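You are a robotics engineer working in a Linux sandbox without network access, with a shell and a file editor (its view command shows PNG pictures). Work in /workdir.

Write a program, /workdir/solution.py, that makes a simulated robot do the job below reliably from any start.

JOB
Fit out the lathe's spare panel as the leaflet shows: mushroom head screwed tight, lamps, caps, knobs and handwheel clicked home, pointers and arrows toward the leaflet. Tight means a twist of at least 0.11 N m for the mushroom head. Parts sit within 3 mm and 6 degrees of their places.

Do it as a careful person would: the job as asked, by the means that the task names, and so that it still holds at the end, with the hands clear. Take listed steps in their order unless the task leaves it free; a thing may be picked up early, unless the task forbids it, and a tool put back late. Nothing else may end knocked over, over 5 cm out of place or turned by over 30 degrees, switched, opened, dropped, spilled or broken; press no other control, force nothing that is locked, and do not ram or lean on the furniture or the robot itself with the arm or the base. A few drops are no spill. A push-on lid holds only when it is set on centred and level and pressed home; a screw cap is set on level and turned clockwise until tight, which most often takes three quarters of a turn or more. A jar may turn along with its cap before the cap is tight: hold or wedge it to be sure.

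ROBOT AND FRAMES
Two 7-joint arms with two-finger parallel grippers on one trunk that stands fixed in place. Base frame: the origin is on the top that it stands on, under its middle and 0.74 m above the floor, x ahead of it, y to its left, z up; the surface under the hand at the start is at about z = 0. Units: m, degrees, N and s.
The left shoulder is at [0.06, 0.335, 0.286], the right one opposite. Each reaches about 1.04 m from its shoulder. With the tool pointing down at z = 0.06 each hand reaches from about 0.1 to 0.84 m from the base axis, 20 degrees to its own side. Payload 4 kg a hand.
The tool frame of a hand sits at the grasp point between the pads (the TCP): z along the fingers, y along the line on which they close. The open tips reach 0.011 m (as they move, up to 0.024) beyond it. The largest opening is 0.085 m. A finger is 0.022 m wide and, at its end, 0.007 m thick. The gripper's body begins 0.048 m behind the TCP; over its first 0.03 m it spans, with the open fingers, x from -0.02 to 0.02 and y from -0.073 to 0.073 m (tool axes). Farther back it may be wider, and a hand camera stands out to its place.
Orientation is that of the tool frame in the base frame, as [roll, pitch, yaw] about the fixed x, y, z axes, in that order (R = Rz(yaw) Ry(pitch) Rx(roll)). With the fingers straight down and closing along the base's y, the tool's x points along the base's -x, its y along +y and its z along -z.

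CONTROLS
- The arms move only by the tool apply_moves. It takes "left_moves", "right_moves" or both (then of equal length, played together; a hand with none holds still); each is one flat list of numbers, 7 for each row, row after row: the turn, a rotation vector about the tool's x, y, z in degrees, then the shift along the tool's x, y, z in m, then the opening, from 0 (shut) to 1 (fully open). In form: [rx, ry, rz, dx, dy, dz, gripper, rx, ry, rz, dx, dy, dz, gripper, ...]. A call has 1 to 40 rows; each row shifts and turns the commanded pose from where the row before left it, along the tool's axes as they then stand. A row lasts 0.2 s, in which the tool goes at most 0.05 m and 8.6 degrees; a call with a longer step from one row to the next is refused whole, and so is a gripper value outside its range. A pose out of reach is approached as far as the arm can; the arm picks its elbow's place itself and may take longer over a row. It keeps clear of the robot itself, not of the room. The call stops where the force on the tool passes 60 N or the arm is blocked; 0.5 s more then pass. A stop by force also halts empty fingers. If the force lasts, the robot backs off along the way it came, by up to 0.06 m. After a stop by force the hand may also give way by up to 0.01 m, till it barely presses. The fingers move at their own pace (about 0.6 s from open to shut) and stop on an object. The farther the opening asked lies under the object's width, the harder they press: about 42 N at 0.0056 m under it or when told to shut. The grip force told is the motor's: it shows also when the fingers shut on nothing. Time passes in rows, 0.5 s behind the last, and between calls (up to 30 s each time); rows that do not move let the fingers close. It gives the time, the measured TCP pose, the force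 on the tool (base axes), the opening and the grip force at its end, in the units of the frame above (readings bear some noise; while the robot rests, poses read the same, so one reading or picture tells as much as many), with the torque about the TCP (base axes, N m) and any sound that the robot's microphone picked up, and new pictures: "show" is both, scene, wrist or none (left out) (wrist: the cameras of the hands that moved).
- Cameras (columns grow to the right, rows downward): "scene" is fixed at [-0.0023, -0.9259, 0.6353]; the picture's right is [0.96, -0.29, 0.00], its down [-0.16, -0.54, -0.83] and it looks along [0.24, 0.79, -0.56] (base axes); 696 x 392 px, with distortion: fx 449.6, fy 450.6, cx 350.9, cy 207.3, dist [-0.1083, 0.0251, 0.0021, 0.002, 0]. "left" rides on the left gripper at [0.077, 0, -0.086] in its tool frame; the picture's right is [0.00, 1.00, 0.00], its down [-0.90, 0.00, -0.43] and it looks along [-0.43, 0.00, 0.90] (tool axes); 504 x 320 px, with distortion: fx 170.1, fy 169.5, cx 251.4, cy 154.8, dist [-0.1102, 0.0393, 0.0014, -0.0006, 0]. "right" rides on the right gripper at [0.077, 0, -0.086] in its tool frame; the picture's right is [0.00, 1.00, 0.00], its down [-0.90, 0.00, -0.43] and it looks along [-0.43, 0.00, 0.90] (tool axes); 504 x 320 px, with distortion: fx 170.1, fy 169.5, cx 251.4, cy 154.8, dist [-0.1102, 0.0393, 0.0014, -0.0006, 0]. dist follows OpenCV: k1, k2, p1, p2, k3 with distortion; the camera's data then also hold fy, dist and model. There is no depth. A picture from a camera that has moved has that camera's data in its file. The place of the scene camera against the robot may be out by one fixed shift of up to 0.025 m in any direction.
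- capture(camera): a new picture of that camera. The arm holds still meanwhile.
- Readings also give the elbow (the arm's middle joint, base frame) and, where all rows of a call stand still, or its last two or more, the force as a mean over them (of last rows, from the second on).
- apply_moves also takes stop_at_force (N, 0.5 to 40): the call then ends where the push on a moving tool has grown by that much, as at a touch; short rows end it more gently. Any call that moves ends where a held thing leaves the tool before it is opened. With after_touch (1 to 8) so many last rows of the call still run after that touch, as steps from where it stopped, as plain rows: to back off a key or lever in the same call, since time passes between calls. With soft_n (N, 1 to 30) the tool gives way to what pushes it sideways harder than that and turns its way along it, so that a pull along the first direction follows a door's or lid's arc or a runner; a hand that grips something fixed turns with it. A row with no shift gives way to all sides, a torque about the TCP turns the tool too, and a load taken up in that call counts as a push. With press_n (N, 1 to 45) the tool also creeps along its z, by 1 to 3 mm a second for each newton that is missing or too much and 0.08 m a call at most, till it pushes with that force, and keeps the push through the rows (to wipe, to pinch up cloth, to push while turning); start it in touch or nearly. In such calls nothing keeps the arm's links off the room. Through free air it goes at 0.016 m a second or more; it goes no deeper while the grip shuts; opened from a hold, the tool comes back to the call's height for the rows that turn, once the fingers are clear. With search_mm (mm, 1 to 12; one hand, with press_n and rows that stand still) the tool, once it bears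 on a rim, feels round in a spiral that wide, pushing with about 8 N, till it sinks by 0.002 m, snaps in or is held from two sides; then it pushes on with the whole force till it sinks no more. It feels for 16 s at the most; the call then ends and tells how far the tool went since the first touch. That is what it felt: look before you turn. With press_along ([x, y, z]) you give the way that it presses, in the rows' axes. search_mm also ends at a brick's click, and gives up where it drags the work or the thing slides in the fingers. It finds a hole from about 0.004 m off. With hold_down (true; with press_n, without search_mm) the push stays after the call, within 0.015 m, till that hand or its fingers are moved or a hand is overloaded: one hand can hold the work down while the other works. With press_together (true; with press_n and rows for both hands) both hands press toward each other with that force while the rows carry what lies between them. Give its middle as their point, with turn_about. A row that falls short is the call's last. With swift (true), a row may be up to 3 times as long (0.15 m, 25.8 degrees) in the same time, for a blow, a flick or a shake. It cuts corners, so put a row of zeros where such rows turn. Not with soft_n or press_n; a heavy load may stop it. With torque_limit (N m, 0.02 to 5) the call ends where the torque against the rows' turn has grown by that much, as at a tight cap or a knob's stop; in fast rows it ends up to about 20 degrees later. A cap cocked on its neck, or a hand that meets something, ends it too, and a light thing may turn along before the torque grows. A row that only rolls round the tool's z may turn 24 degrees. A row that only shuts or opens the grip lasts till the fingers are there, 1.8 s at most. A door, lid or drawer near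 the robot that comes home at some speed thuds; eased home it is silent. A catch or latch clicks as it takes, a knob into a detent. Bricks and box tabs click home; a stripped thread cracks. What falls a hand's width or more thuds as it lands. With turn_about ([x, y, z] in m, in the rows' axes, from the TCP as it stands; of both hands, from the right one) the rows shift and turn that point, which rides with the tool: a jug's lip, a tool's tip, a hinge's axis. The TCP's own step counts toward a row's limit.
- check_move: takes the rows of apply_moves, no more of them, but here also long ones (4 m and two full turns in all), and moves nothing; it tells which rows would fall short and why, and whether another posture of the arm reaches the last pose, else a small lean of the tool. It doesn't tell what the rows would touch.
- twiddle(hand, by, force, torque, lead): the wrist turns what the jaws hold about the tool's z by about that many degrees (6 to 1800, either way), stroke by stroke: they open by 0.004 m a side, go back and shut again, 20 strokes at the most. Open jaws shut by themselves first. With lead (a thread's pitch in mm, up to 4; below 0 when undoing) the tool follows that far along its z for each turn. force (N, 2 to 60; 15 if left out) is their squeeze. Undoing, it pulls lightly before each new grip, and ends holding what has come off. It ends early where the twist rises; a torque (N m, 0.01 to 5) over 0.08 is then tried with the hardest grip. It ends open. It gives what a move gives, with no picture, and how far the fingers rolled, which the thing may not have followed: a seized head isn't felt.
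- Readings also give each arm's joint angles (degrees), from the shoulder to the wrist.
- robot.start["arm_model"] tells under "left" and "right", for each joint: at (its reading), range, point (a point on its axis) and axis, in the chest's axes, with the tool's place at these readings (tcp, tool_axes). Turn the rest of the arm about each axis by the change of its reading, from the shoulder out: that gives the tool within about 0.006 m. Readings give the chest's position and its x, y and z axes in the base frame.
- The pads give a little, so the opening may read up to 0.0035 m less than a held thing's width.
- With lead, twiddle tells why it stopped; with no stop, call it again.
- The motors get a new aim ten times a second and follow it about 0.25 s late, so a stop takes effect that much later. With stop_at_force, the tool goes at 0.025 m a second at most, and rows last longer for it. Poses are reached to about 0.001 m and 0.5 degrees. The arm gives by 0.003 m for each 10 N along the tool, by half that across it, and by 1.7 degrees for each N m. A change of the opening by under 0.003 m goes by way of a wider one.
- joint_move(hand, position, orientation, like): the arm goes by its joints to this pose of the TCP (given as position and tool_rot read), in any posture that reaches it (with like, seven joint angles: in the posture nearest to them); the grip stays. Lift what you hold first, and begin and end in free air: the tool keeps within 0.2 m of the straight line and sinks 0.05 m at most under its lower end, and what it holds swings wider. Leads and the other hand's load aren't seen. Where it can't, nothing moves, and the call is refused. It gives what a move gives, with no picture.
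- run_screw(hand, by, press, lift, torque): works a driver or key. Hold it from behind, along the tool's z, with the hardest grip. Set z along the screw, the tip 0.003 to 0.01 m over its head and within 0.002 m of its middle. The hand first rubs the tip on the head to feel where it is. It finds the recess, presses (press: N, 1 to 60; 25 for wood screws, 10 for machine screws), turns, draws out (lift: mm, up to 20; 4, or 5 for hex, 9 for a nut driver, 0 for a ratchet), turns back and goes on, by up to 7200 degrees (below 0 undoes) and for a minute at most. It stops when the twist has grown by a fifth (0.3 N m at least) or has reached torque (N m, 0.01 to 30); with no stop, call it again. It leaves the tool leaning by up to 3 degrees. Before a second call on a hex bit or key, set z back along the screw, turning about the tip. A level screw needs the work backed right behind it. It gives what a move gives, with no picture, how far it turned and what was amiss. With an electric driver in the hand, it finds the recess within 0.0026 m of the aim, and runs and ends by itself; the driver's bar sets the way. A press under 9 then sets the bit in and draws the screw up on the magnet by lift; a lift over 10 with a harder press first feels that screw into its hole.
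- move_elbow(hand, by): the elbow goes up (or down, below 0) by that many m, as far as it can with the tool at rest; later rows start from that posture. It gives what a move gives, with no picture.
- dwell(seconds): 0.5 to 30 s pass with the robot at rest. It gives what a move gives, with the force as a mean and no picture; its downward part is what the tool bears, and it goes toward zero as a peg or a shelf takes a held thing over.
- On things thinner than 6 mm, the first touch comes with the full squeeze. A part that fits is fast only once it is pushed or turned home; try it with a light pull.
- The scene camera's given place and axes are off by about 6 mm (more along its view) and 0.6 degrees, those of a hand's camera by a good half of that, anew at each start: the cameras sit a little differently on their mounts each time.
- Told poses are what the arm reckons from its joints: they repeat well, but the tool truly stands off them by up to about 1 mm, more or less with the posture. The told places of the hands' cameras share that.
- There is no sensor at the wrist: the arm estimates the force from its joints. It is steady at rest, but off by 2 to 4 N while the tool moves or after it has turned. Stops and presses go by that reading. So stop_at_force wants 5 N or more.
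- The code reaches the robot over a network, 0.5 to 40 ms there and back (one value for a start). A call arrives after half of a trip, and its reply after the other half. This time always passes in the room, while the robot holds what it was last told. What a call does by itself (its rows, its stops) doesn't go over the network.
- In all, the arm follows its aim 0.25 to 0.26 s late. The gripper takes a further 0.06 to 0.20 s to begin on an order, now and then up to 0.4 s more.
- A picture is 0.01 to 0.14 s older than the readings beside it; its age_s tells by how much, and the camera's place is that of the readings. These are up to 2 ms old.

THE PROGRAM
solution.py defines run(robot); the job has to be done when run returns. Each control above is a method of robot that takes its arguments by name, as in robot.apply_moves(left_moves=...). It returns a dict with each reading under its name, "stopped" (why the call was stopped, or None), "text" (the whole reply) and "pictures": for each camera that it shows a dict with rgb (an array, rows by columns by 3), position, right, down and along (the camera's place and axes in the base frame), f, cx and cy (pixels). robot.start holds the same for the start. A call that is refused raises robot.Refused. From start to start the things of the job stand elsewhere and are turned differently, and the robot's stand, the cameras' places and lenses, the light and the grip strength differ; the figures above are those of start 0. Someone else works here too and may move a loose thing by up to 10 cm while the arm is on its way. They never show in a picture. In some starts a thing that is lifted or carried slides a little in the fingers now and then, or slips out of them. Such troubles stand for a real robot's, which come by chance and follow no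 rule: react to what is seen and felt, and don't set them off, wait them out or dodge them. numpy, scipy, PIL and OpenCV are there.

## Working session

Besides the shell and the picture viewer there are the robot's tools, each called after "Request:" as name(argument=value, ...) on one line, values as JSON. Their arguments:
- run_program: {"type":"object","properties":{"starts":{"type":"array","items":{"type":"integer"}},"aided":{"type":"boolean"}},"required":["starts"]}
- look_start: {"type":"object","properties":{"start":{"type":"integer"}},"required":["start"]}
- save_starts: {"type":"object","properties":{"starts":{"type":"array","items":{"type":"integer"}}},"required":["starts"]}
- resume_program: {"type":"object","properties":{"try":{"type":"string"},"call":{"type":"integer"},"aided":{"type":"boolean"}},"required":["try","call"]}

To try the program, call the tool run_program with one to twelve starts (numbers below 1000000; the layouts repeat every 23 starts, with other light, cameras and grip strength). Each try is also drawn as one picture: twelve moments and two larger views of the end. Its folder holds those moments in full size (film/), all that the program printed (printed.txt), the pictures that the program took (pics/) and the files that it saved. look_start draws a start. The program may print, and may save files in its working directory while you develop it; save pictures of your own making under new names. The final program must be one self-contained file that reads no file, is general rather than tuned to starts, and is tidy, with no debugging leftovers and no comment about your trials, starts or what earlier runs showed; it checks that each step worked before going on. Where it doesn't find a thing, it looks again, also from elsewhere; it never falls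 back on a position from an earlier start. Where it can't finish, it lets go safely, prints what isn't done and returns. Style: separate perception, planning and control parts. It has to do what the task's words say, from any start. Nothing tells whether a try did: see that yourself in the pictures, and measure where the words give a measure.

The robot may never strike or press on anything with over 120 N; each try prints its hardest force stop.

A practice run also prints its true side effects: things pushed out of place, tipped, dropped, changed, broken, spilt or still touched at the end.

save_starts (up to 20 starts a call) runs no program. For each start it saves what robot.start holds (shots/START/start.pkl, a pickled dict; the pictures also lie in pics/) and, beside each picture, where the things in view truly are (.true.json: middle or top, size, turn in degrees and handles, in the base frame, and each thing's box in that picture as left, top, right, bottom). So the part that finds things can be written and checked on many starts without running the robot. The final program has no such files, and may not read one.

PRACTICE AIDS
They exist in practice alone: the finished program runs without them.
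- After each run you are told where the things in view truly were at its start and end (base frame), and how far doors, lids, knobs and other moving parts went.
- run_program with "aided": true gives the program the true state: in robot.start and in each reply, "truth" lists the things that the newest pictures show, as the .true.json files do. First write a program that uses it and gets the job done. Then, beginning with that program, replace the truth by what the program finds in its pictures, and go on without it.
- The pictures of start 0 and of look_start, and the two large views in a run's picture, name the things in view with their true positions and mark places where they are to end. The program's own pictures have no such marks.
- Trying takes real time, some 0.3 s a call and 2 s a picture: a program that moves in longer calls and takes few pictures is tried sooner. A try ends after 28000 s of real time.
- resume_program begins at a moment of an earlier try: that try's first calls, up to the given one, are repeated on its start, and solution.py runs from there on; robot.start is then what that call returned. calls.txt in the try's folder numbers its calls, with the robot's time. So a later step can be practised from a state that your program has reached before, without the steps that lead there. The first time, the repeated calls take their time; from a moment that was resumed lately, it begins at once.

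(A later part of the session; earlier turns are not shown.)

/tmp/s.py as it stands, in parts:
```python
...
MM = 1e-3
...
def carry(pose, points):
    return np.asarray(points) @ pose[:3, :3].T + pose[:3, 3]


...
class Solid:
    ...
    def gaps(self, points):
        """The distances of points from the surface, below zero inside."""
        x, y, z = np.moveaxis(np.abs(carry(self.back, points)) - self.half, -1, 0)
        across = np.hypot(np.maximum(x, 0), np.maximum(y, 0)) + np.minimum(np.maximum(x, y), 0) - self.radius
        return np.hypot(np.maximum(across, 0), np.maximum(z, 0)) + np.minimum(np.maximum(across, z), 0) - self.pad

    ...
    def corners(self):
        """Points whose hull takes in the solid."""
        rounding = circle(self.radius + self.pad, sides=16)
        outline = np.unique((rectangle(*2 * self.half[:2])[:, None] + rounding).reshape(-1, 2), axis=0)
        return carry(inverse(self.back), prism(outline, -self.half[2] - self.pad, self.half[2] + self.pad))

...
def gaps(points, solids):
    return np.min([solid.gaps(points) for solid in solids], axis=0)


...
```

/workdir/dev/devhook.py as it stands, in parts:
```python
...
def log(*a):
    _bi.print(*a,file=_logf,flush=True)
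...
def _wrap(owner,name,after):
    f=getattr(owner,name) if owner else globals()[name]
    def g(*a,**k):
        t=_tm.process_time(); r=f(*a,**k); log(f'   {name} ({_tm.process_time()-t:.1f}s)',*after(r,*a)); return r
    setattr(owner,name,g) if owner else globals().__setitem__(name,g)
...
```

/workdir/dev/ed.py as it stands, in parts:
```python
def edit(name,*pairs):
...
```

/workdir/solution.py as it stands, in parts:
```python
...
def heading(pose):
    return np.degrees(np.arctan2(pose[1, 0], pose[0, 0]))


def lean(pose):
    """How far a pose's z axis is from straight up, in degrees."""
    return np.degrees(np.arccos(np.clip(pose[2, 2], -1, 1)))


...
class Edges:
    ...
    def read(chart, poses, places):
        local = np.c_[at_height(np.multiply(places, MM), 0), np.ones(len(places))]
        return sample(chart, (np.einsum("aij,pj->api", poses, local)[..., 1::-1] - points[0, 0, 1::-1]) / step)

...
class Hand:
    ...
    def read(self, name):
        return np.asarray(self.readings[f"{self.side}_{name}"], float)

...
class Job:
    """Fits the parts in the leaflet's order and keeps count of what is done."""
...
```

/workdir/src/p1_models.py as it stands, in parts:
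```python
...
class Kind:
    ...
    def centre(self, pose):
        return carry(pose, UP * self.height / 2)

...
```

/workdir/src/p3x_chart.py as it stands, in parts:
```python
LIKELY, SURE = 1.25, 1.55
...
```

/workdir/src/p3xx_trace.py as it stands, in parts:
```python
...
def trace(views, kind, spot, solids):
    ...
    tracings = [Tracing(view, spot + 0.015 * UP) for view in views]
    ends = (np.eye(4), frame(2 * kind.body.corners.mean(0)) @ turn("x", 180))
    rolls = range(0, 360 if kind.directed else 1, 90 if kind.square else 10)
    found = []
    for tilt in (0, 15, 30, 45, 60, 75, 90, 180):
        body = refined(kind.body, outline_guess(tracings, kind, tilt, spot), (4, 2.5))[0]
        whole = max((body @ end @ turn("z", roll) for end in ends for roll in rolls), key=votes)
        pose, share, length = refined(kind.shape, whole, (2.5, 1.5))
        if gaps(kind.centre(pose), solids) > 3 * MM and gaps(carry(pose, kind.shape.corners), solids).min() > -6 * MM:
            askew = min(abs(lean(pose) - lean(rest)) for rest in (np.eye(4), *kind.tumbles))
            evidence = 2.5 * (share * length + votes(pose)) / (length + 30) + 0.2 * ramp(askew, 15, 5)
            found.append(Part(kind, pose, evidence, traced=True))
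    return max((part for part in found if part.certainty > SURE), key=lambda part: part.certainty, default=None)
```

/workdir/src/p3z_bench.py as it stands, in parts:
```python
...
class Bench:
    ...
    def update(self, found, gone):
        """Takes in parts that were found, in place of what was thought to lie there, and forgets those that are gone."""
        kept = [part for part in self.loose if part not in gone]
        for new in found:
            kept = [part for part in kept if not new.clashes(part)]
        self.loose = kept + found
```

```bash
cd /workdir && cat src/p5_control.py; cat dev/sweep4.py dev/t47.py dev/trouble.py
```

```text
# ======================================================================================
# Control
# ======================================================================================

class Setback(Exception):
    """A step did not work out; the job looks again and has another go."""


@contextmanager
def reported():
    """Tells of a setback and goes on."""
    try:
        yield
    except Setback as setback:
        print("Setback:", setback)


class Hand:
    """One arm of the robot: its readings, its camera and its basic moves."""

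    def __init__(self, robot, side, readings):
        self.robot, self.side, self.readings = robot, side, readings
        self.mount = Mount()
        self.aim = self.tool       # the commanded pose, on which the rows build
        self.fingers = self.opening
        self.heard = ""

    def read(self, name):
        return np.asarray(self.readings[f"{self.side}_{name}"], float)

    @property
    def tool(self):
        return frame(self.read("position"), Rotation.from_euler("xyz", self.read("tool_rot"), degrees=True).as_matrix())

    @property
    def opening(self):
        return float(np.clip(self.read("opening"), 0.0, MAX_OPENING))

    @property
    def holding(self):
        return self.fingers == 0 and self.opening > 3 * MM

    def call(self, control, **arguments):
        try:
            reply = getattr(self.robot, control)(**arguments)
        except self.robot.Refused as refusal:
            raise Setback(f"{control} was refused: {refusal}") from refusal
        self.readings.update(reply)
        self.heard += str(reply.get("heard") or "")
        return reply

    def rows(self, poses):
        """The rows that lead from the commanded pose through the poses."""
        numbers = []
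        for before, after in zip([self.aim] + poses, poses):
            step = inverse(before) @ after
            numbers += [*np.degrees(rotation_vector(step[:3, :3])), *step[:3, 3], self.fingers / MAX_OPENING]
        return {f"{self.side}_moves": [float(number) for number in numbers]}

    def reaches(self, poses):
        thinned = poses[::-(len(poses) // 40 + 1)][::-1]
        return "fall short" not in self.call("check_move", **self.rows(thinned))["text"]

    def play(self, poses, **options):
        """Goes through the poses, a row for each; gives the reason if it was stopped."""
        for first in range(0, len(poses), 40):
            stretch = poses[first:first + 40]
            stopped = self.call("apply_moves", **self.rows(stretch), **options)["stopped"]
            self.aim = self.tool if stopped or "press_n" in options else stretch[-1]
            if stopped:
                return stopped
        return None

    def glide(self, poses):
        """Goes through free air and comes to rest, where the measured pose shows the commanded one."""
        stopped = self.play(poses + poses[-1:] * 3)
        if stopped:
            raise Setback(stopped)
        error = inverse(self.aim) @ self.tool
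        share = 1.0 if distance(self.aim, self.tool) > MM or angle_between(self.aim, self.tool) > 0.5 else 0.3
        self.aim = self.aim @ nudge(share * np.r_[error[:3, 3], rotation_vector(error[:3, :3])])

    def move(self, goal):
        self.glide(straight(self.aim, goal, 0.012))

    def lift(self, height):
        self.move(raised(self.aim, height))

    def feel_toward(self, goal, step, slack=np.inf):
        """Goes slowly toward the goal till a touch; gives whether it came within `slack`.

        The force reading can deceive, so a touch farther off is tried a second time.
        """
        for _ in range(2):
            self.play(straight(self.aim, goal, step) + [goal] * 2, stop_at_force=7)
            if distance(self.tool, goal) < slack:
                return True
        return False

    def press(self, force, **options):
        downward = [float(-number) for number in self.aim[2, :3]]
        self.play([self.aim] * 8, press_n=force, press_along=downward, **options)

    def set_fingers(self, opening):
        self.fingers = float(np.clip(opening, 0.0, MAX_OPENING))
        self.play([self.aim] * 3)

    def take_posture(self, joints, tool):
        angles = Rotation.from_matrix(tool[:3, :3]).as_euler("xyz", degrees=True)
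        self.call("joint_move", hand=self.side, position=tool[:3, 3].tolist(), orientation=angles.tolist(),
                  like=np.degrees(joints).tolist())
        self.aim = self.tool

    def screw(self, degrees, torque):
        """Turns what is between the jaws clockwise; gives how far, and whether the torque was reached."""
        reply = self.call("twiddle", hand=self.side, by=degrees, force=20, torque=torque, lead=THREAD_PITCH)
        self.aim, self.fingers = self.tool, self.opening
        return float(reply.get("fingers rolled", 0.0)), "torque asked for" in (reply["stopped"] or "")

    def look(self):
        picture = self.call("capture", camera=self.side)["pictures"][self.side]
        return View(picture, self.tool, self.opening, self.mount)


class Rig:
    """Both hands, led along the planner's routes; one works while the other waits aside."""

    def __init__(self, robot, readings, planner):
        self.hands = {side: Hand(robot, side, readings) for side in HANDS}
        self.planner = planner
        self.busy = None

    def go(self, hand, goal, load=None):
        if distance(hand.aim, goal) < 0.3 * MM and angle_between(hand.aim, goal) < 0.3:
            return
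        routes = self.planner.routes(hand.side, hand.aim, goal, max(hand.opening, hand.fingers), load)
        route = next(filter(hand.reaches, itertools.islice(routes, 6)), None)
        if route is None:
            raise Setback(f"no clear way for the {hand.side} hand")
        hand.glide(route)
        if distance(hand.tool, goal) > 0.01 or angle_between(hand.tool, goal) > 4:
            raise Setback(f"the {hand.side} hand fell short")

    def straighten(self, hand, tolerated=45.0):
        """Brings the elbow back up if it has wandered to one side."""
        arm = self.planner.arms[hand.side]
        if abs(hand.read("joint angles")[2]) <= tolerated:
            return
        radius, bearing, height, twist = arm.stance(hand.aim)[:4]
        for level in (max(height, 0.2), HIGH + 0.05):
            goal = arm.pose(np.clip(radius, 0.3, 0.55), bearing, level, np.clip(twist, -130, 130))
            with suppress(Setback):
                if level > hand.aim[2, 3] + 0.005:
                    self.go(hand, raised(hand.aim, level - hand.aim[2, 3]))
                postures = self.planner.straightening(hand.side, goal, hand.opening)
                for joints in postures:
                    hand.take_posture(joints, arm.chain(joints)[2])
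                if postures:
                    return

    def reach(self, hand, goal):
        """Brings an empty hand to a pose, by way of a fresh posture if need be."""
        self.straighten(hand)
        try:
            self.go(hand, goal)
        except Setback:
            self.straighten(hand, tolerated=-1)
            self.go(hand, goal)

    def park(self, hand):
        goal = self.planner.parking(hand.side)
        if distance(hand.aim, goal) > 0.02 or angle_between(hand.aim, goal) > 10:
            self.reach(hand, goal)
            self.straighten(hand, tolerated=15)

    def use(self, side):
        """Gives one hand the bench to itself."""
        hand, other = self.hands[side], self.hands[opposite(side)]
        try:
            self.park(other)
        except Setback:
            self.park(hand)
            self.park(other)
        self.busy = side
        return hand
from dev.t47 import *
C=load()
def one(i):
    t=time.time(); c=C[i]; K=c['kind']; b=c['bench']; rng=np.random.default_rng(i)
    S=c['planner'].screens()+[p.solid for p in b.loose if np.linalg.norm(p.centre-c['centre'])>.015]+[drum(frame(e-UP*.012),NAMES[n].radius,.02) for n,e in c['earlier']]
    V=[c['firstview']]+[v for a,v in c['views']]
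    P=b.spots(.058)
    k=np.argmin(np.linalg.norm((P-c['centre'])[:,:2],axis=1)+((P[:,2]>.02)!=(c['centre'][2]>.045)))
    p=trace(V,K,P[k],S); t=time.time()-t
    s=f"{i} {K.name} t{c['truth']['tilt']} z{c['centre'][2]} "+(f"c{p.certainty:.2f} l{lean(p.pose):.0f} e{np.linalg.norm(p.centre-c['centre'])*1e3:.0f}"+(f" y{wrap(heading(p.pose)-c['truth']['yaw']):.0f}" if K.directed and c['truth']['tilt']<20 else '') if p else 'None')
    F=[trace(V,K,carry(b.panel,np.r_[q,0]),S) for q in ((.116,.058),(-.116,-.058),(-.058,-.058))]
    return s+f" {t:.0f}s | "+' '.join(f'{p.certainty:.2f}@{(carry(inverse(b.panel),p.centre)*1e3).round()}l{lean(p.pose):.0f}' for p in F if p and np.linalg.norm(p.centre-c['centre'])>.02)
if __name__ == '__main__':
    from multiprocessing import Pool
    cv2.setNumThreads(1)
    with Pool(2) as p:
        for l in p.imap(one, [int(a) for a in sys.argv[1:]] or range(len(C))): print(l, flush=True)
from dev.lib import *
LAB={s.label:s for s in SEATS}
def build():
    out=[]
    for p in sorted(glob.glob('/workdir/runs/022_*')):
        run=os.path.basename(p); V,b,P=loadrun(run); W={v.index:v for v in V}; earlier=[]
        e=pickle.load(open(p+'/end.pkl','rb'))
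        for c in pickle.load(open(p+'/cases.pkl','rb')):
            K=LAB[c['seat']].kind
            known=[NAMES[n].centre(T) for n,T,_ in c['loose']]+[LAB[l].kind.centre(LAB[l].pose(b.panel)) for l in c['fitted']]+[x[1] for x in earlier]
            ts=[t for _,j in c['pairs'] for t in W[j].truth or [] if t['name'] in K.name and all(np.linalg.norm(t['centre']-k)>.012 for k in known if t['name'] in('pilot lamp','button cap'))]
            if not ts: print(run,c['seat'],'never in view'); continue
            t=ts[-1]
            out.append(dict(c,run=run,truth=t,earlier=list(earlier),views=[(W[i],W[j]) for i,j in c['pairs']],panel=b.panel,leaflet=b.leaflet,start=e['start'],firstview=W[c['first']]))
            earlier.append((K.name,np.array(t['centre'])))
    pickle.dump(out,open('/tmp/drops.pkl','wb'))
def load():
    C=pickle.load(open('/tmp/drops.pkl','rb'))
    for c in C:
        b=c['bench']=Bench(); b.panel,b.leaflet=c['panel'],c['leaflet']; b.fitted={LAB[l]:Part(LAB[l].kind,LAB[l].pose(b.panel)) for l in c['fitted']}
        b.loose=[Part(NAMES[n],T,x) for n,T,x in c['loose']]; c['planner']=Planner(b,c['start']); c['kind']=LAB[c['seat']].kind; c['centre']=np.array(c['truth']['centre'])
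    return C
def tile(v,c,n=150,r=.05,img=None):
    u=v
    if img is not None: u=copy.copy(v); u.rgb=np.float32(img)
    class S: corners=points=np.array(list(itertools.product((-r,r),(-r,r),(0,))))
    return crop(u,S,frame(c),n,1.0,draw=False)
if __name__=='__main__':
    build(); C=load(); ims=[]
    print(C[0]['truth'])
    for i,c in enumerate(C):
        a,v=min(c['views'],key=lambda p:np.linalg.norm(p[1].eye-c['centre'])+1-p[1].sees(c['centre'][None])[0]*.5-.5*p[1].covers(c['centre'][None],[])[0])
        im=tile(v,c['centre']); cv2.putText(im,f"{i} {c['seat'][:5]} t{c['truth']['tilt']}",(2,12),0,.42,(0,255,255)); ims.append(im)
    sheet(ims,10)

# ---- practice: put each part down badly first, then let the job recover it ----
_fill=Job.fill; _grips=grips
def _fill2(self,seat):
    global grips
    rng=np.random.default_rng([int(1e4*abs(_spy[0].start['left_position'][2])),SEATS.index(seat)])
    mode=rng.choice(MODES)
    if mode=='side' and seat.fixing=='lay': mode='none'
    log('TROUBLE',seat.label,mode)
    try:
        if mode!='none':
            part=self.scout.find(seat,[])
            if mode=='side':
                G=[replace(g,rest=90) for g in _grips(part.kind,90) if g.rest==0]
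                grips=lambda k,f=0:G if f==0 else _grips(k,f)
                opts=[self.planner.carry_plan(s,part,next(self.planner.free_spots(s,part)),None,[],30) for s in HANDS]
                grips=_grips
                plan=min(opts,key=lambda o:o[0])[1]
                if plan: self.carry_out(plan); log('LAID',show(plan.target),plan.target[:3,2])
            else:
                plan=self.planner.plan(part,seat,self.rig.busy,[]); self.scout.ready(plan.side)
                h=Carry(self.bench,self.rig,plan); h.come_near(); self.bench.loose.remove(part); h.take()
                to=h.tool_for(plan.target); d=(h.hand.aim-to)[:3,3]*[1,1,0]
                if mode=='panel': h.bring(raised(frame(unit(d)*rng.choice([0,.02,.035,.05])+np.r_[rng.uniform(-.004,.004,2),0])@to,HOVER))
                h.let_go(); self.scout.mislaid[part.kind]=h.pose[:3,3]; self.scout.look(h.hand,part.kind)
                log('DROPPED',[(t['name'],t['centre'],t['tilt']) for t in _spy[0].truth if t['name'] in part.kind.name],h.pose[:3,3])
    except Setback as e: log('trouble failed',e)
    return _fill(self,seat)
Job.fill=_fill2
```

```bash
cd /workdir && python - <<'E'
from dev.ed import edit
edit('p3xx',
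("""        if gaps(kind.centre(pose), solids) > 3 * MM and gaps(carry(pose, kind.shape.corners), solids).min() > -6 * MM:
""","""        corners = carry(pose, kind.shape.corners)
        if gaps(kind.centre(pose), solids) > 3 * MM and gaps(corners, solids).min() > -6 * MM and corners[:, 2].min() > -3 * MM:
"""))
E
OMP_NUM_THREADS=1 timeout 560 python -m dev.sweep4 5 26 14 6 35 0 1 2 3 4
```

```text
5 handwheel t0 z0.015 c2.57 l1 e1 y-1 4s | 
26 handwheel t0 z0.015 c2.77 l2 e1 y-6 6s | 
14 handwheel t90 z0.024 c1.67 l88 e14 4s | 
6 mushroom head t180 z0.014 c2.36 l171 e1 3s | 
35 mushroom head t0 z0.014 c1.83 l84 e6 3s | 
0 stop collar t180 z0.005 c3.79 l2 e1 3s | 
1 scale ring t12 z0.056 c2.76 l13 e1 5s | 1.56@[101.  63.  28.]l91
2 mushroom head t0 z0.059 c2.80 l0 e0 3s | 
3 mode knob t130 z0.058 c1.99 l130 e1 4s | 
4 feed knob t0 z0.058 c2.26 l0 e1 y1 4s | 
```

```bash
cd /workdir && python - <<'E'
from dev.ed import edit
edit('p6',("""            if part:
                self.bench.update([part], [])
                return
""","""            if part and part.certainty > SURE + 0.15:
                self.bench.update([part], [])
                return
"""))
E
cat dev/mk.sh dev/mockpatch.py dev/devhook.py
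```

```text
#!/bin/bash
cd /workdir; export OMP_NUM_THREADS=1 OPENBLAS_NUM_THREADS=1
timeout 560 python3 -m dev.${2:-mock} $1 $(seq 0 2 22) > /tmp/a.txt 2>&1 & timeout 560 python3 -m dev.${2:-mock} $1 $(seq 1 2 22) > /tmp/b.txt 2>&1; wait; cat /tmp/a.txt /tmp/b.txt | sort | uniq | sort -n | sed 's/<The panel is fitted out.>//; s/Setback: //g' | cut -c1-200 | head -32
def patch(f,out):
    G=globals()
    G['find_panel']=lambda *a:f.b.panel; G['find_leaflet']=lambda *a:f.b.leaflet; G['calibrate']=lambda *a:Mount(panel=f.b.panel); G['fit_panel']=lambda *a:f.b.panel
    G['seat_is_empty']=lambda *a:False; G['fit_held']=lambda v,k,h,*a:(h,1); G['print']=lambda *a:out.append('<'+' '.join(map(str,a))+'>')
    def fp(view,bench,screens,*a):
        vis=lambda p:view.sees(p.centre[None])[0] and not screened(p.centre[None],view.eye,screens)[0] and np.linalg.norm(p.centre-view.eye)<.34
        return [Part(p.kind,p.pose,2,np.linalg.norm(p.centre-view.eye)) for p in f.b.loose if vis(p)],[p for p in bench.loose if vis(p)]
    G['find_parts']=fp; G['identify']=lambda v,s,*a:next((Part(p.kind,p.pose,2,.2) for p in f.b.loose if p.clashes(s)),None)
    if not hasattr(Planner,'_plan'): Planner._plan=Planner.plan
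    def plan(s,*a):
        p=s._plan(*a)
        if p and sys._getframe(1).f_code.co_name=='place': g=p.grip; f.width=g.width; out.append(p.side[0].upper()+(f't{g.tilt}' if g.tilt else '')+(f'a{g.tips[0]:.0f}' if g.tips[0] else '')+(f'r{g.rest}' if g.rest else '')+('p' if g.play<7 else '')+('h' if g.hold.cost else '')+('' if p.seat else 'STAGE'))
        return p
    Planner.plan=plan
    if not hasattr(Planner,'_routes'): Planner._routes=Planner.routes
    def routes(s,side,start,goal,opening,load=None):
        n=0
        for w in s._routes(side,start,goal,opening,load): n+=1; yield w
        if not n and os.environ.get('WHY'):
            import builtins
            arm,large=s.arms[side],s.surroundings(side); solids=large+s.bench.things()
            builtins.print('NOWAY',side,arm.stance(start),arm.stance(goal),np.degrees(s.joints(side)).round(),[round(hand_room(e,opening,solids,load),4) for e in(start,goal)])
            needed=min(.012,*(hand_room(e,opening,solids,load)-MM for e in(start,goal))); res=[]
            needed=min(needed,.003); o,b=(s.way_out(side,e,large,lambda p:hand_room(p,opening,solids,load)>=needed) for e in(start,goal)); builtins.print('  out',arm.stance(o[-1]),arm.stance(b[-1]),len(o),len(b))
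            for way in (o+w+b[::-1] for w in s.ways(side,o[-1],b[-1])):
                q=s.joints(side)
                for k,p in enumerate(way):
                    q0,q=q,arm.solve(p,q)
                    if q is None: res.append(f'{k}/{len(way)}ik{np.degrees(q0).round()}'); break
                    if hand_room(p,opening,solids,load)<needed: res.append(f'{k}/{len(way)}h{np.argmin([hand_room(p,opening,[x],load) for x in solids])}'); break
                    if clearance(*arm.links(q),large)<-.001: res.append(f'{k}/{len(way)}l{np.argmin([clearance(*arm.links(q),[x]) for x in large])}'); break
            builtins.print('   ',*res[::3][:5])
    Planner.routes=routes

# ---- development harness (not part of the solution) ----
import pickle as _pk, builtins as _bi, time as _tm
_t0=_tm.time(); LIMIT=2700
_logf=open('log.txt','w')
def log(*a):
    _bi.print(*a,file=_logf,flush=True)
np.set_printoptions(precision=2,suppress=True,linewidth=170)
def show(T): return np.r_[T[:3,3]*1e3,np.degrees(rotation_vector(T[:3,:3]))]
class _Spy:
    KNOWN=('stopped','text','time','pictures','truth','chest','left_','right_','taken','joints allow')
    def __init__(s,r): s.r=r; s.start=r.start; s.Refused=r.Refused; s.n=0; s.truth=r.start.get('truth'); s.last=r.start
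    def __getattr__(s,name):
        def f(**kw):
            s.n+=1
            if _tm.time()-_t0>LIMIT: raise RuntimeError('dev time limit')
            side=kw.get('hand') or kw.get('camera') or ('left' if 'left_moves' in kw else 'right')
            opts={k:(np.round(v,3).tolist() if not isinstance(v,(str,bool)) else v) for k,v in kw.items() if not k.endswith('_moves') and k not in('hand','camera')}
            try: r=getattr(s.r,name)(**kw)
            except Exception as e:
                log(f'#{s.n}',name,side,opts,'REFUSED',e); raise
            if r.get('truth'): s.truth=r['truth']
            extra={k:v for k,v in r.items() if not any(w in k for w in s.KNOWN)}
            extra.update({k:v for k,v in r.items() if k.startswith(side+'_') and k[len(side)+1:] not in('position','tool_rot','contact_force','moment','opening','grip_force','joint angles','elbow','mean force')})
            if 'time' in r:
                s.last=r
                log(f"#{s.n} {r['time']} {name[:5]} {side[0]} n{len(kw.get(side+'_moves',[]))//7}",opts or '',np.array(r[side+'_position'])*1e3,r[side+'_tool_rot'],'F',r.get(side+'_mean force',r[side+'_contact_force']),'Mz',r[side+'_moment'][2],'w',round(r[side+'_opening']*1e3,1),np.round(r[side+'_joint angles']).astype(int).tolist(),'STOP '+r['stopped'] if r['stopped'] else '',extra or '')
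            elif name!='capture' and 'every row' not in r['text']: log(f'#{s.n}',name,r['text'][:300])
            return r
        return f
_viewf=open('views.pkl','wb'); _nv=[0]
_look=Hand.look
def _look2(self):
    v=_look(self); v.index=_nv[0]; _nv[0]+=1
    _pk.dump(dict(pic=dict(rgb=v.rgb.astype(np.uint8),f=v.focal[0],fy=v.focal[1],cx=v.centre[0]+.5,cy=v.centre[1]+.5,dist=v.distortion),tool=v.tool,opening=v.opening,side=self.side,mount=self.mount.pose,truth=self.robot.truth,call=self.robot.n),_viewf); _viewf.flush()
    log(f'#{self.robot.n} view',v.index,self.side,[(t['name'],carry(inverse(v.tool),t['centre'])*1e3,t['yaw'],t['tilt']) for t in self.robot.truth or [] if np.linalg.norm(t['centre']-v.tool[:3,3])<.035] or '',[('TIPPED',t['name'],t['centre'],t['tilt']) for t in self.robot.truth or [] if t['tilt']>8] or '')
    return v
Hand.look=_look2

def print(*a):
    log('PRINT',*a); str(a[0]).startswith(("Not","The")) and _bi.print(*a)
def _wrap(owner,name,after):
    f=getattr(owner,name) if owner else globals()[name]
    def g(*a,**k):
        t=_tm.process_time(); r=f(*a,**k); log(f'   {name} ({_tm.process_time()-t:.1f}s)',*after(r,*a)); return r
    setattr(owner,name,g) if owner else globals().__setitem__(name,g)
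_wrap(None,'fit_held',lambda r,v,k,h,*a:(k.name,'NONE') if r is None else (k.name,'d',(r[:3,3]-h[:3,3])*1e3,show(inverse(h)@r)[3:]))
_wrap(None,'fit_panel',lambda r,v,p,h:(show(inverse(p)@r),))
_wrap(None,'fit_mount',lambda r,v,*a:(show(r[0].panel),round(r[1],2),show(inverse(CAMERA_IN_TOOL)@r[0].pose)))
_wrap(None,'find_parts',lambda r,*a:([f'{p.kind.name} {(p.centre*1e3).round()} h{heading(p.pose):.0f} l{lean(p.pose):.0f} c{p.certainty:.2f} d{p.seen_from:.2f}' for p in r[0]],'gone',[p.kind.name for p in r[1]]))
_wrap(None,'identify',lambda p,*a:(p and f'{p.kind.name} {(p.centre*1e3).round(1)} h{heading(p.pose):.0f} l{lean(p.pose):.0f} c{p.certainty:.2f}',))
_sie=seat_is_empty
def seat_is_empty(view,seat,panel):
    r=fit_pose([view], seat.kind.shape, lambda values: slide(seat.pose(panel), values),[0.7 * MM, 0.7 * MM, 0.5 * MM, 0.03 if seat.kind.directed else 1e-6], (3, 2, 1.5))
    log('   SEATED',seat.label,round(r[1],2),round(r[2])); return _sie(view,seat,panel)
_wrap(None,'find_panel',lambda r,*a:(None if r is None else show(r),))
_wrap(None,'find_leaflet',lambda r,*a:(None if r is None else show(r),))
_wrap(Planner,'plan',lambda r,s,part,seat,*a:('=====',seat.label,show(part.pose).round(),r and (r.side,r.grip.hold.width,r.grip.tilt,round(r.grip.tips[0]),r.grip.play,r.grip.rest,'seat' if r.seat else 'STAGE')))
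_NAMES={k.name:k for k in (s.kind for s in SEATS)}
_spy=[None]; _job=[None]
_init=Job.__init__
def _init2(self,robot): _init(self,robot); _job[0]=self
Job.__init__=_init2
_run=run
def run(robot):
    _spy[0]=_Spy(robot); t=_tm.time()
    try: _run(_spy[0])
    except Exception:
        import traceback; log(traceback.format_exc()); _bi.print(traceback.format_exc()[-300:])
    b=_job[0].bench
    _pk.dump(dict(panel=b.panel,leaflet=b.leaflet,mounts={s:(h.mount.pose,h.mount.panel) for s,h in _job[0].rig.hands.items()},start={k:v for k,v in robot.start.items() if k!='pictures'}),open('end.pkl','wb'))
    log('END',_spy[0].n,'calls',_nv[0],'views',round(_tm.time()-t),'s real')
```

```bash
cd /workdir && sed -i "s/G\['fit_held'\]=lambda v,k,h,\*a:(h,1)/G['fit_held']=lambda v,k,h,*a:h/" dev/mockpatch.py && python - <<'E'
s=open('dev/trouble.py').read()
s=s.replace("    log('TROUBLE',seat.label,mode)\n","    if seat in _troubled: mode='none'\n    _troubled.add(seat)\n    log('TROUBLE',seat.label,mode)\n")
s=s.replace("_fill=Job.fill; _grips=grips","_fill=Job.fill; _grips=grips; _troubled=set()")
s=s.replace("    except Setback as e: log('trouble failed',e)","    except (Setback,AttributeError) as e: log('trouble failed',e)")
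open('dev/trouble.py','w').write(s)
s=open('dev/devhook.py').read()
s=s.replace("_sie=seat_is_empty","""_trace=trace
def trace(views,kind,spot,solids):
    p=_trace(views,kind,spot,solids)
    if p: log('   trace',len(views),f'{p.kind.name} {(p.centre*1e3).round(1)} h{heading(p.pose):.0f} l{lean(p.pose):.0f} c{p.certainty:.2f}')
    return p
_wrap(Scout,'comb',lambda r,s,k,spots:(k.name,len(spots)))
_sie=seat_is_empty""")
open('dev/devhook.py','w').write(s)
E
cat src/p*.py > solution.py; dev/mk.sh 0
```

```text
0 0 32s n233 R Rt-10 R La-7 L L R L L R Rh Rt-20 
1 0 28s n248 Rt-10 R L Rt-20a-4 Rt-10 L L R L L R Lt20 
2 0 76s n242 R Rt-20a-4 R R R L L L Rt-30 R Lt-20h Rt-30 
3 0 18s n244 R R L R R R R R L R Rt-10 L 
4 0 43s n239 Rt-10 Lt10 R R R R R R L R Rt-42a-4h Rt-10 
5 0 29s n229 R R Rt10 R R R Rt-10a4 L R Lt-10h L L 
6 0 26s n231 R L L L L L L R Lt-10 R L Lt10 
7 0 29s n247 R Rt-10 L L L R R L Rt-10 L Rt-20h Rt-30 
8 0 27s n223 L L L L L R Rt10 L Lt10 Lt-10h L R 
9 0 28s n234 L R Rt-10 L Lt-10 Ra4 R Lt-10a4 L Lt10 L L 
10 0 42s n224 R R L R R R R L L Lt-20h L Lt10 
11 0 26s n231 L L L Rt-10 Ra-4 R R L L L R Lt10 
12 0 30s n247 L Lt-10 Rt-20 L R R R L R R L L 
13 0 57s n263 R L Lt-10 L L L R Rt-10 Ra7STAGE L Rt-20 Rt-42a-4h Rt-10 
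14 0 48s n269 R Lt10 <no clear way for the left hand> Lt10 L R R R L Rt-10 Lt10 R Rt-30 Rt-42 
15 0 17s n233 L L R Rt10 R R R L L L Lt10 R 
16 0 22s n257 Rt20a4 R Rt30 L L Lt10 L L L L L L 
17 0 27s n241 R Lt-10 Rt-10 Rt10 R R R L La4 R Lt10 R 
18 0 23s n229 R Rt-10 R Rt10 R R Rt10 Rt-20 La4 L L Lt-10 
19 0 37s n243 R Rt-10 R R L L L Lt-20 Lt-20STAGE L Lt-30 R Rt-10 
20 0 20s n218 R Rt-10 R R Ra4 Rt-10 R Rt-30 R Rt-10 Lt20 Rt-10 
21 0 21s n241 R Rt-30a-7 R R R R R L Lt-10 R R Rt-10 
22 0 32s n260 Rt10 <no clear way for the right hand> Rt-10 L Lt-10 L L L R L R L L Lt20 
```

```bash
cd /workdir && (cat src/p*.py dev/devhook.py dev/trouble.py; echo "MODES=['panel','none','drop']; LIMIT=4500") > solution.py && python -c "import solution" && rm -f log.txt views.pkl
```

```text
(no output)
```

Request:
run_program(starts=[300,301,302,303,304,305,306,307], aided=true)

```text
start 300: the program ran to its end; ended at 2051 s after 895 calls; force stops 0; side effects: none; picture: runs/025_start300/film.png
truly, at the start (base frame, m): stop collar middle [0.115, -0.016, 0.005], turned -100.0 degrees; scale ring middle [0.492, -0.305, 0.005], turned -175.0 degrees; mushroom head middle [0.347, 0.35, 0.014], turned 67.0 degrees; pilot lamp middle [0.111, 0.228, 0.011], turned -147.0 degrees; button cap middle [0.455, 0.268, 0.015], turned -64.0 degrees; pilot lamp middle [0.157, 0.327, 0.011], turned -146.0 degrees; button cap middle [0.317, 0.427, 0.015], turned -18.0 degrees; mode knob middle [0.112, -0.173, 0.013], turned -124.0 degrees; feed knob middle [0.383, -0.287, 0.013], turned -33.0 degrees; jog key cap middle [0.401, -0.174, 0.008], turned 120.0 degrees; reset key cap middle [0.232, -0.222, 0.008], turned -117.0 degrees; handwheel middle [0.212,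 -0.427, 0.015], turned -21.0 degrees; notebook middle [0.62, 0.5, 0.007], turned -96.0 degrees; leaflet middle [0.544, 0.014, 0.133], turned -86.0 degrees
truly, at the end (base frame, m): stop collar middle [0.329, 0.108, 0.05], turned -32.0 degrees; scale ring middle [0.275, -0.106, 0.05], turned -119.0 degrees; mushroom head middle [0.329, 0.108, 0.073], turned 27.0 degrees; mode knob middle [0.331, 0.032, 0.062], turned -90.0 degrees; feed knob middle [0.331, -0.036, 0.062], turned -90.0 degrees; reset key cap middle [0.25, -0.042, 0.056], turned -90.0 degrees; handwheel middle [0.275, -0.105, 0.072], turned -91.0 degrees
The panel is fitted out.

start 301: the program ran to its end; ended at 2591 s after 828 calls; force stops 0; side effects: none; picture: runs/025_start301/film.png
truly, at the start (base frame, m): stop collar middle [0.494, 0.164, 0.005], turned 158.0 degrees; scale ring middle [0.286, -0.434, 0.005], turned 144.0 degrees; pilot lamp middle [0.217, 0.102, 0.011], turned -143.0 degrees; button cap middle [0.058, -0.147, 0.015], turned -15.0 degrees; pilot lamp middle [0.224, 0.16, 0.011], turned 151.0 degrees; button cap middle [0.359, -0.15, 0.015], turned 48.0 degrees; mode knob middle [0.275, -0.612, 0.013], turned 11.0 degrees; feed knob middle [0.019, -0.251, 0.013], turned 30.0 degrees; jog key cap middle [0.106, -0.134, 0.008], turned 108.0 degrees; reset key cap middle [0.095, -0.472, 0.008], turned -102.0 degrees; handwheel middle [-0.011, -0.443, 0.015], turned -132.0 degrees; leaflet middle [0.504, -0.257, 0.133], turned -90.0 degrees; notebook middle [0.57, 0.35, 0.007], turned -96.0 degrees
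truly, at the end (base frame, m): stop collar middle [0.279, -0.042, 0.05], turned 160.0 degrees; scale ring middle [0.225, -0.255, 0.05], turned -165.0 degrees; mushroom head middle [0.279, -0.042, 0.073], turned 43.0 degrees; pilot lamp middle [0.223, 0.013, 0.007], turned -174.0 degrees; button cap middle [0.2, -0.038, 0.062], turned 6.0 degrees; button cap middle [0.359, -0.15, 0.015], turned 48.0 degrees; mode knob middle [0.281, -0.118, 0.062], turned -90.0 degrees; feed knob middle [0.281, -0.186, 0.062], turned -90.0 degrees; jog key cap middle [0.2, -0.146, 0.056], turned -89.0 degrees; reset key cap middle [0.2, -0.192, 0.056], turned -90.0 degrees; handwheel middle [0.225, -0.255, 0.072], turned -90.0 degrees; leaflet middle [0.504, -0.257, 0.133], turned -90.0 degrees
^^^^^
  File "solution.py", line 1855, in call
    reply = getattr(self.robot, control)(**arguments)
  File "solution.py", line 2462, in f
    if _tm.time()-_t0>LIMIT: raise RuntimeError('dev time limit')
                             ^^^^^^^^^^^^^^^^^^^^^^^^^^^^^^^^^^^^
RuntimeError: dev time limit

start 302: the program ran to its end; ended at 2552 s after 1083 calls; force stops 0; side effects: none; picture: runs/025_start302/film.png
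truly, at the start (base frame, m): stop collar middle [0.039, 0.121, 0.005], turned -49.0 degrees; scale ring middle [0.453, -0.248, 0.005], turned -120.0 degrees; mushroom head middle [0.386, 0.294, 0.014], turned 58.0 degrees; pilot lamp middle [0.373, 0.216, 0.011], turned -125.0 degrees; button cap middle [0.116, 0.066, 0.015], turned 83.0 degrees; pilot lamp middle [0.458, 0.084, 0.011], turned -20.0 degrees; button cap middle [0.418, -0.028, 0.015], turned 155.0 degrees; mode knob middle [0.318, -0.45, 0.013], turned 22.0 degrees; feed knob middle [0.289, -0.377, 0.013], turned 53.0 degrees; jog key cap middle [0.369, -0.212, 0.008], turned -19.0 degrees; reset key cap middle [0.123, -0.102, 0.008], turned 137.0 degrees; handwheel middle [0.204, -0.26, 0.015], turned 29.0 degrees; leaflet middle [0.585, 0.031, 0.133], turned -91.0 degrees; notebook middle [0.62, 0.5, 0.007], turned -96.0 degrees
truly, at the end (base frame, m): stop collar middle [0.329, 0.107, 0.05], turned -79.0 degrees; scale ring middle [0.275, -0.105, 0.05], turned -83.0 degrees; mushroom head middle [0.329, 0.108, 0.073], turned 29.0 degrees; button cap middle [0.25, 0.112, 0.062], turned 73.0 degrees; button cap middle [0.25, 0.056, 0.062], turned 175.0 degrees; mode knob middle [0.345, -0.002, 0.058], turned 163.0 degrees; feed knob middle [0.331, -0.036, 0.062], turned -90.0 degrees; jog key cap middle [0.25, 0.004, 0.056], turned -90.0 degrees; reset key cap middle [0.25, -0.042, 0.056], turned -90.0 degrees; handwheel middle [0.29, -0.503, 0.024], turned -74.0 degrees; leaflet middle [0.585, 0.031, 0.133], turned -91.0 degrees
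^^^^^
  File "solution.py", line 1855, in call
    reply = getattr(self.robot, control)(**arguments)
  File "solution.py", line 2462, in f
    if _tm.time()-_t0>LIMIT: raise RuntimeError('dev time limit')
                             ^^^^^^^^^^^^^^^^^^^^^^^^^^^^^^^^^^^^
RuntimeError: dev time limit

start 303: the program ran to its end; ended at 2646 s after 1126 calls; force stops 0; side effects: none; picture: runs/025_start303/film.png
truly, at the start (base frame, m): stop collar middle [0.105, 0.216, 0.005], turned -71.0 degrees; scale ring middle [0.172, -0.254, 0.005], turned 82.0 degrees; mushroom head middle [0.277, 0.194, 0.014], turned -156.0 degrees; pilot lamp middle [0.35, 0.308, 0.011], turned -86.0 degrees; button cap middle [0.14, 0.055, 0.015], turned -96.0 degrees; pilot lamp middle [0.393, 0.158, 0.011], turned 20.0 degrees; button cap middle [0.381, 0.243, 0.015], turned 86.0 degrees; mode knob middle [0.332, -0.368, 0.013], turned 101.0 degrees; feed knob middle [0.111, -0.403, 0.013], turned -164.0 degrees; jog key cap middle [0.397, -0.296, 0.008], turned -60.0 degrees; reset key cap middle [0.235, -0.344, 0.008], turned 132.0 degrees; handwheel middle [0.435, -0.513, 0.015], turned -117.0 degrees; leaflet middle [0.541, -0.075, 0.133], turned -91.0 degrees; notebook middle [0.62, 0.4, 0.007], turned -96.0 degrees
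truly, at the end (base frame, m): stop collar middle [0.329, 0.008, 0.05], turned -21.0 degrees; scale ring middle [0.275, -0.205, 0.05], turned 146.0 degrees; mushroom head middle [0.329, 0.008, 0.073], turned -133.0 degrees; button cap middle [0.25, 0.012, 0.062], turned -86.0 degrees; button cap middle [0.25, -0.044, 0.062], turned 47.0 degrees; mode knob middle [0.302, -0.114, 0.058], turned 79.0 degrees; feed knob middle [0.331, -0.136, 0.062], turned -90.0 degrees; jog key cap middle [0.25, -0.096, 0.056], turned -90.0 degrees; reset key cap middle [0.25, -0.142, 0.056], turned -89.0 degrees; handwheel middle [0.435, -0.513, 0.015], turned -117.0 degrees; leaflet middle [0.541, -0.075, 0.133], turned -91.0 degrees; notebook middle [0.62, 0.4, 0.007], turned -96.0 degrees
^^^^^
  File "solution.py", line 1855, in call
    reply = getattr(self.robot, control)(**arguments)
  File "solution.py", line 2462, in f
    if _tm.time()-_t0>LIMIT: raise RuntimeError('dev time limit')
                             ^^^^^^^^^^^^^^^^^^^^^^^^^^^^^^^^^^^^
RuntimeError: dev time limit

start 304: the program ran to its end; ended at 1822 s after 782 calls; force stops 0; side effects: none; picture: runs/025_start304/film.png
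truly, at the start (base frame, m): stop collar middle [0.341, 0.287, 0.005], turned 166.0 degrees; scale ring middle [0.478, -0.323, 0.005], turned 80.0 degrees; mushroom head middle [0.289, 0.361, 0.014], turned 101.0 degrees; pilot lamp middle [0.067, 0.084, 0.011], turned -163.0 degrees; button cap middle [0.191, -0.006, 0.015], turned -165.0 degrees; pilot lamp middle [0.162, -0.069, 0.011], turned -17.0 degrees; button cap middle [0.157, 0.318, 0.015], turned 102.0 degrees; mode knob middle [0.181, -0.343, 0.013], turned 48.0 degrees; feed knob middle [0.128, -0.166, 0.013], turned 40.0 degrees; jog key cap middle [0.224, -0.222, 0.008], turned 154.0 degrees; reset key cap middle [0.521, -0.386, 0.008], turned 76.0 degrees; handwheel middle [0.291, -0.288, 0.015], turned 46.0 degrees; leaflet middle [0.545, 0.008, 0.133], turned -79.0 degrees; notebook middle [0.62, 0.5, 0.007], turned -96.0 degrees
truly, at the end (base frame, m): stop collar middle [0.329, 0.108, 0.05], turned -162.0 degrees; scale ring middle [0.275, -0.105, 0.05], turned 130.0 degrees; mushroom head middle [0.329, 0.108, 0.073], turned 143.0 degrees; button cap middle [0.25, 0.112, 0.062], turned -95.0 degrees; button cap middle [0.25, 0.056, 0.062], turned -178.0 degrees; mode knob middle [0.331, 0.032, 0.062], turned -90.0 degrees; feed knob middle [0.331, -0.036, 0.062], turned -90.0 degrees; jog key cap middle [0.25, 0.004, 0.056], turned -90.0 degrees; reset key cap middle [0.25, -0.042, 0.056], turned -89.0 degrees; handwheel middle [0.275, -0.105, 0.072], turned -90.0 degrees
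The panel is fitted out.

start 305: the program ran to its end; ended at 2485 s after 1052 calls; force stops 0; side effects: none; picture: runs/025_start305/film.png
truly, at the start (base frame, m): stop collar middle [0.134, 0.192, 0.005], turned -171.0 degrees; scale ring middle [0.163, -0.149, 0.005], turned 96.0 degrees; mushroom head middle [0.156, -0.034, 0.014], turned 145.0 degrees; pilot lamp middle [0.262, 0.093, 0.011], turned -51.0 degrees; button cap middle [0.345, 0.326, 0.015], turned -103.0 degrees; pilot lamp middle [0.195, 0.035, 0.011], turned 134.0 degrees; button cap middle [0.4, 0.218, 0.015], turned 76.0 degrees; mode knob middle [0.419, -0.336, 0.013], turned -153.0 degrees; feed knob middle [0.245, -0.317, 0.013], turned 98.0 degrees; jog key cap middle [0.378, -0.43, 0.008], turned 132.0 degrees; reset key cap middle [0.164, -0.359, 0.008], turned 5.0 degrees; handwheel middle [0.178, -0.246, 0.015], turned 160.0 degrees; leaflet middle [0.581, -0.093, 0.133], turned -83.0 degrees; notebook middle [0.62, 0.4, 0.007], turned -96.0 degrees
truly, at the end (base frame, m): stop collar middle [0.329, 0.009, 0.05], turned 179.0 degrees; scale ring middle [0.276, -0.205, 0.05], turned 55.0 degrees; mushroom head middle [0.329, 0.008, 0.073], turned 175.0 degrees; button cap middle [0.25, 0.012, 0.062], turned 20.0 degrees; button cap middle [0.25, -0.044, 0.062], turned 36.0 degrees; mode knob middle [0.272, -0.015, 0.06], turned 26.0 degrees; feed knob middle [0.331, -0.136, 0.062], turned -90.0 degrees; jog key cap middle [0.25, -0.096, 0.056], turned -90.0 degrees; reset key cap middle [0.25, -0.142, 0.056], turned -90.0 degrees; handwheel middle [0.275, -0.205, 0.072], turned -89.0 degrees
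Not done: MODE knob

start 306: the program ran to its end; ended at 2737 s after 1145 calls; force stops 0; side effects: none; picture: runs/025_start306/film.png
truly, at the start (base frame, m): stop collar middle [0.491, 0.101, 0.005], turned -51.0 degrees; scale ring middle [0.368, -0.457, 0.005], turned 36.0 degrees; mushroom head middle [0.045, -0.105, 0.014], turned -51.0 degrees; pilot lamp middle [0.284, 0.026, 0.011], turned 7.0 degrees; button cap middle [0.286, 0.248, 0.015], turned -84.0 degrees; pilot lamp middle [0.131, -0.149, 0.011], turned 78.0 degrees; button cap middle [0.393, 0.175, 0.015], turned 56.0 degrees; mode knob middle [0.185, -0.131, 0.013], turned 93.0 degrees; feed knob middle [0.164, -0.543, 0.013], turned 25.0 degrees; jog key cap middle [0.146, -0.213, 0.008], turned 162.0 degrees; reset key cap middle [0.275, -0.484, 0.008], turned -90.0 degrees; handwheel middle [0.085, -0.553, 0.015], turned 6.0 degrees; leaflet middle [0.547, -0.183, 0.133], turned -90.0 degrees; notebook middle [0.62, 0.3, 0.007], turned -96.0 degrees
truly, at the end (base frame, m): stop collar middle [0.329, -0.092, 0.05], turned -62.0 degrees; scale ring middle [0.275, -0.305, 0.05], turned 68.0 degrees; mushroom head middle [0.329, -0.092, 0.073], turned -130.0 degrees; button cap middle [0.25, -0.088, 0.062], turned -104.0 degrees; button cap middle [0.25, -0.144, 0.062], turned 30.0 degrees; mode knob middle [0.331, -0.168, 0.062], turned -90.0 degrees; feed knob middle [0.331, -0.236, 0.062], turned -90.0 degrees; jog key cap middle [0.25, -0.196, 0.056], turned -90.0 degrees; reset key cap middle [0.25, -0.242, 0.056], turned -89.0 degrees; handwheel middle [0.275, -0.305, 0.072], turned -90.0 degrees
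The panel is fitted out.

start 307: the program ran to its end; ended at 2999 s after 1062 calls; force stops 0; side effects: none; picture: runs/025_start307/film.png
truly, at the start (base frame, m): stop collar middle [0.539, 0.28, 0.005], turned -88.0 degrees; scale ring middle [0.305, -0.228, 0.005], turned 113.0 degrees; mushroom head middle [0.399, 0.192, 0.014], turned 163.0 degrees; pilot lamp middle [0.104, 0.04, 0.011], turned 91.0 degrees; button cap middle [0.313, 0.244, 0.015], turned 110.0 degrees; pilot lamp middle [0.158, -0.013, 0.011], turned -134.0 degrees; button cap middle [0.326, 0.349, 0.015], turned 133.0 degrees; mode knob middle [0.157, -0.277, 0.013], turned -177.0 degrees; feed knob middle [0.287, -0.323, 0.013], turned -37.0 degrees; jog key cap middle [0.21, -0.254, 0.008], turned 87.0 degrees; reset key cap middle [0.213, -0.372, 0.008], turned -127.0 degrees; handwheel middle [0.373, -0.419, 0.015], turned 172.0 degrees; leaflet middle [0.557, -0.007, 0.133], turned -87.0 degrees; notebook middle [0.62, 0.5, 0.007], turned -96.0 degrees
truly, at the end (base frame, m): stop collar middle [0.329, 0.108, 0.05], turned -180.0 degrees; scale ring middle [0.275, -0.104, 0.05], turned -103.0 degrees; mushroom head middle [0.329, 0.108, 0.073], turned -83.0 degrees; button cap middle [0.25, 0.112, 0.062], turned 110.0 degrees; button cap middle [0.25, 0.056, 0.062], turned -162.0 degrees; mode knob middle [0.331, 0.032, 0.062], turned -90.0 degrees; feed knob middle [0.331, -0.036, 0.062], turned -90.0 degrees; jog key cap middle [0.011, -0.064, 0.008], turned -161.0 degrees; reset key cap middle [0.25, -0.042, 0.056], turned -90.0 degrees; handwheel middle [0.275, -0.105, 0.072], turned -91.0 degrees; leaflet middle [0.557, -0.007, 0.133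], turned -87.0 degrees
^^^^^
  File "solution.py", line 1855, in call
    reply = getattr(self.robot, control)(**arguments)
  File "solution.py", line 2462, in f
    if _tm.time()-_t0>LIMIT: raise RuntimeError('dev time limit')
                             ^^^^^^^^^^^^^^^^^^^^^^^^^^^^^^^^^^^^
RuntimeError: dev time limit
```

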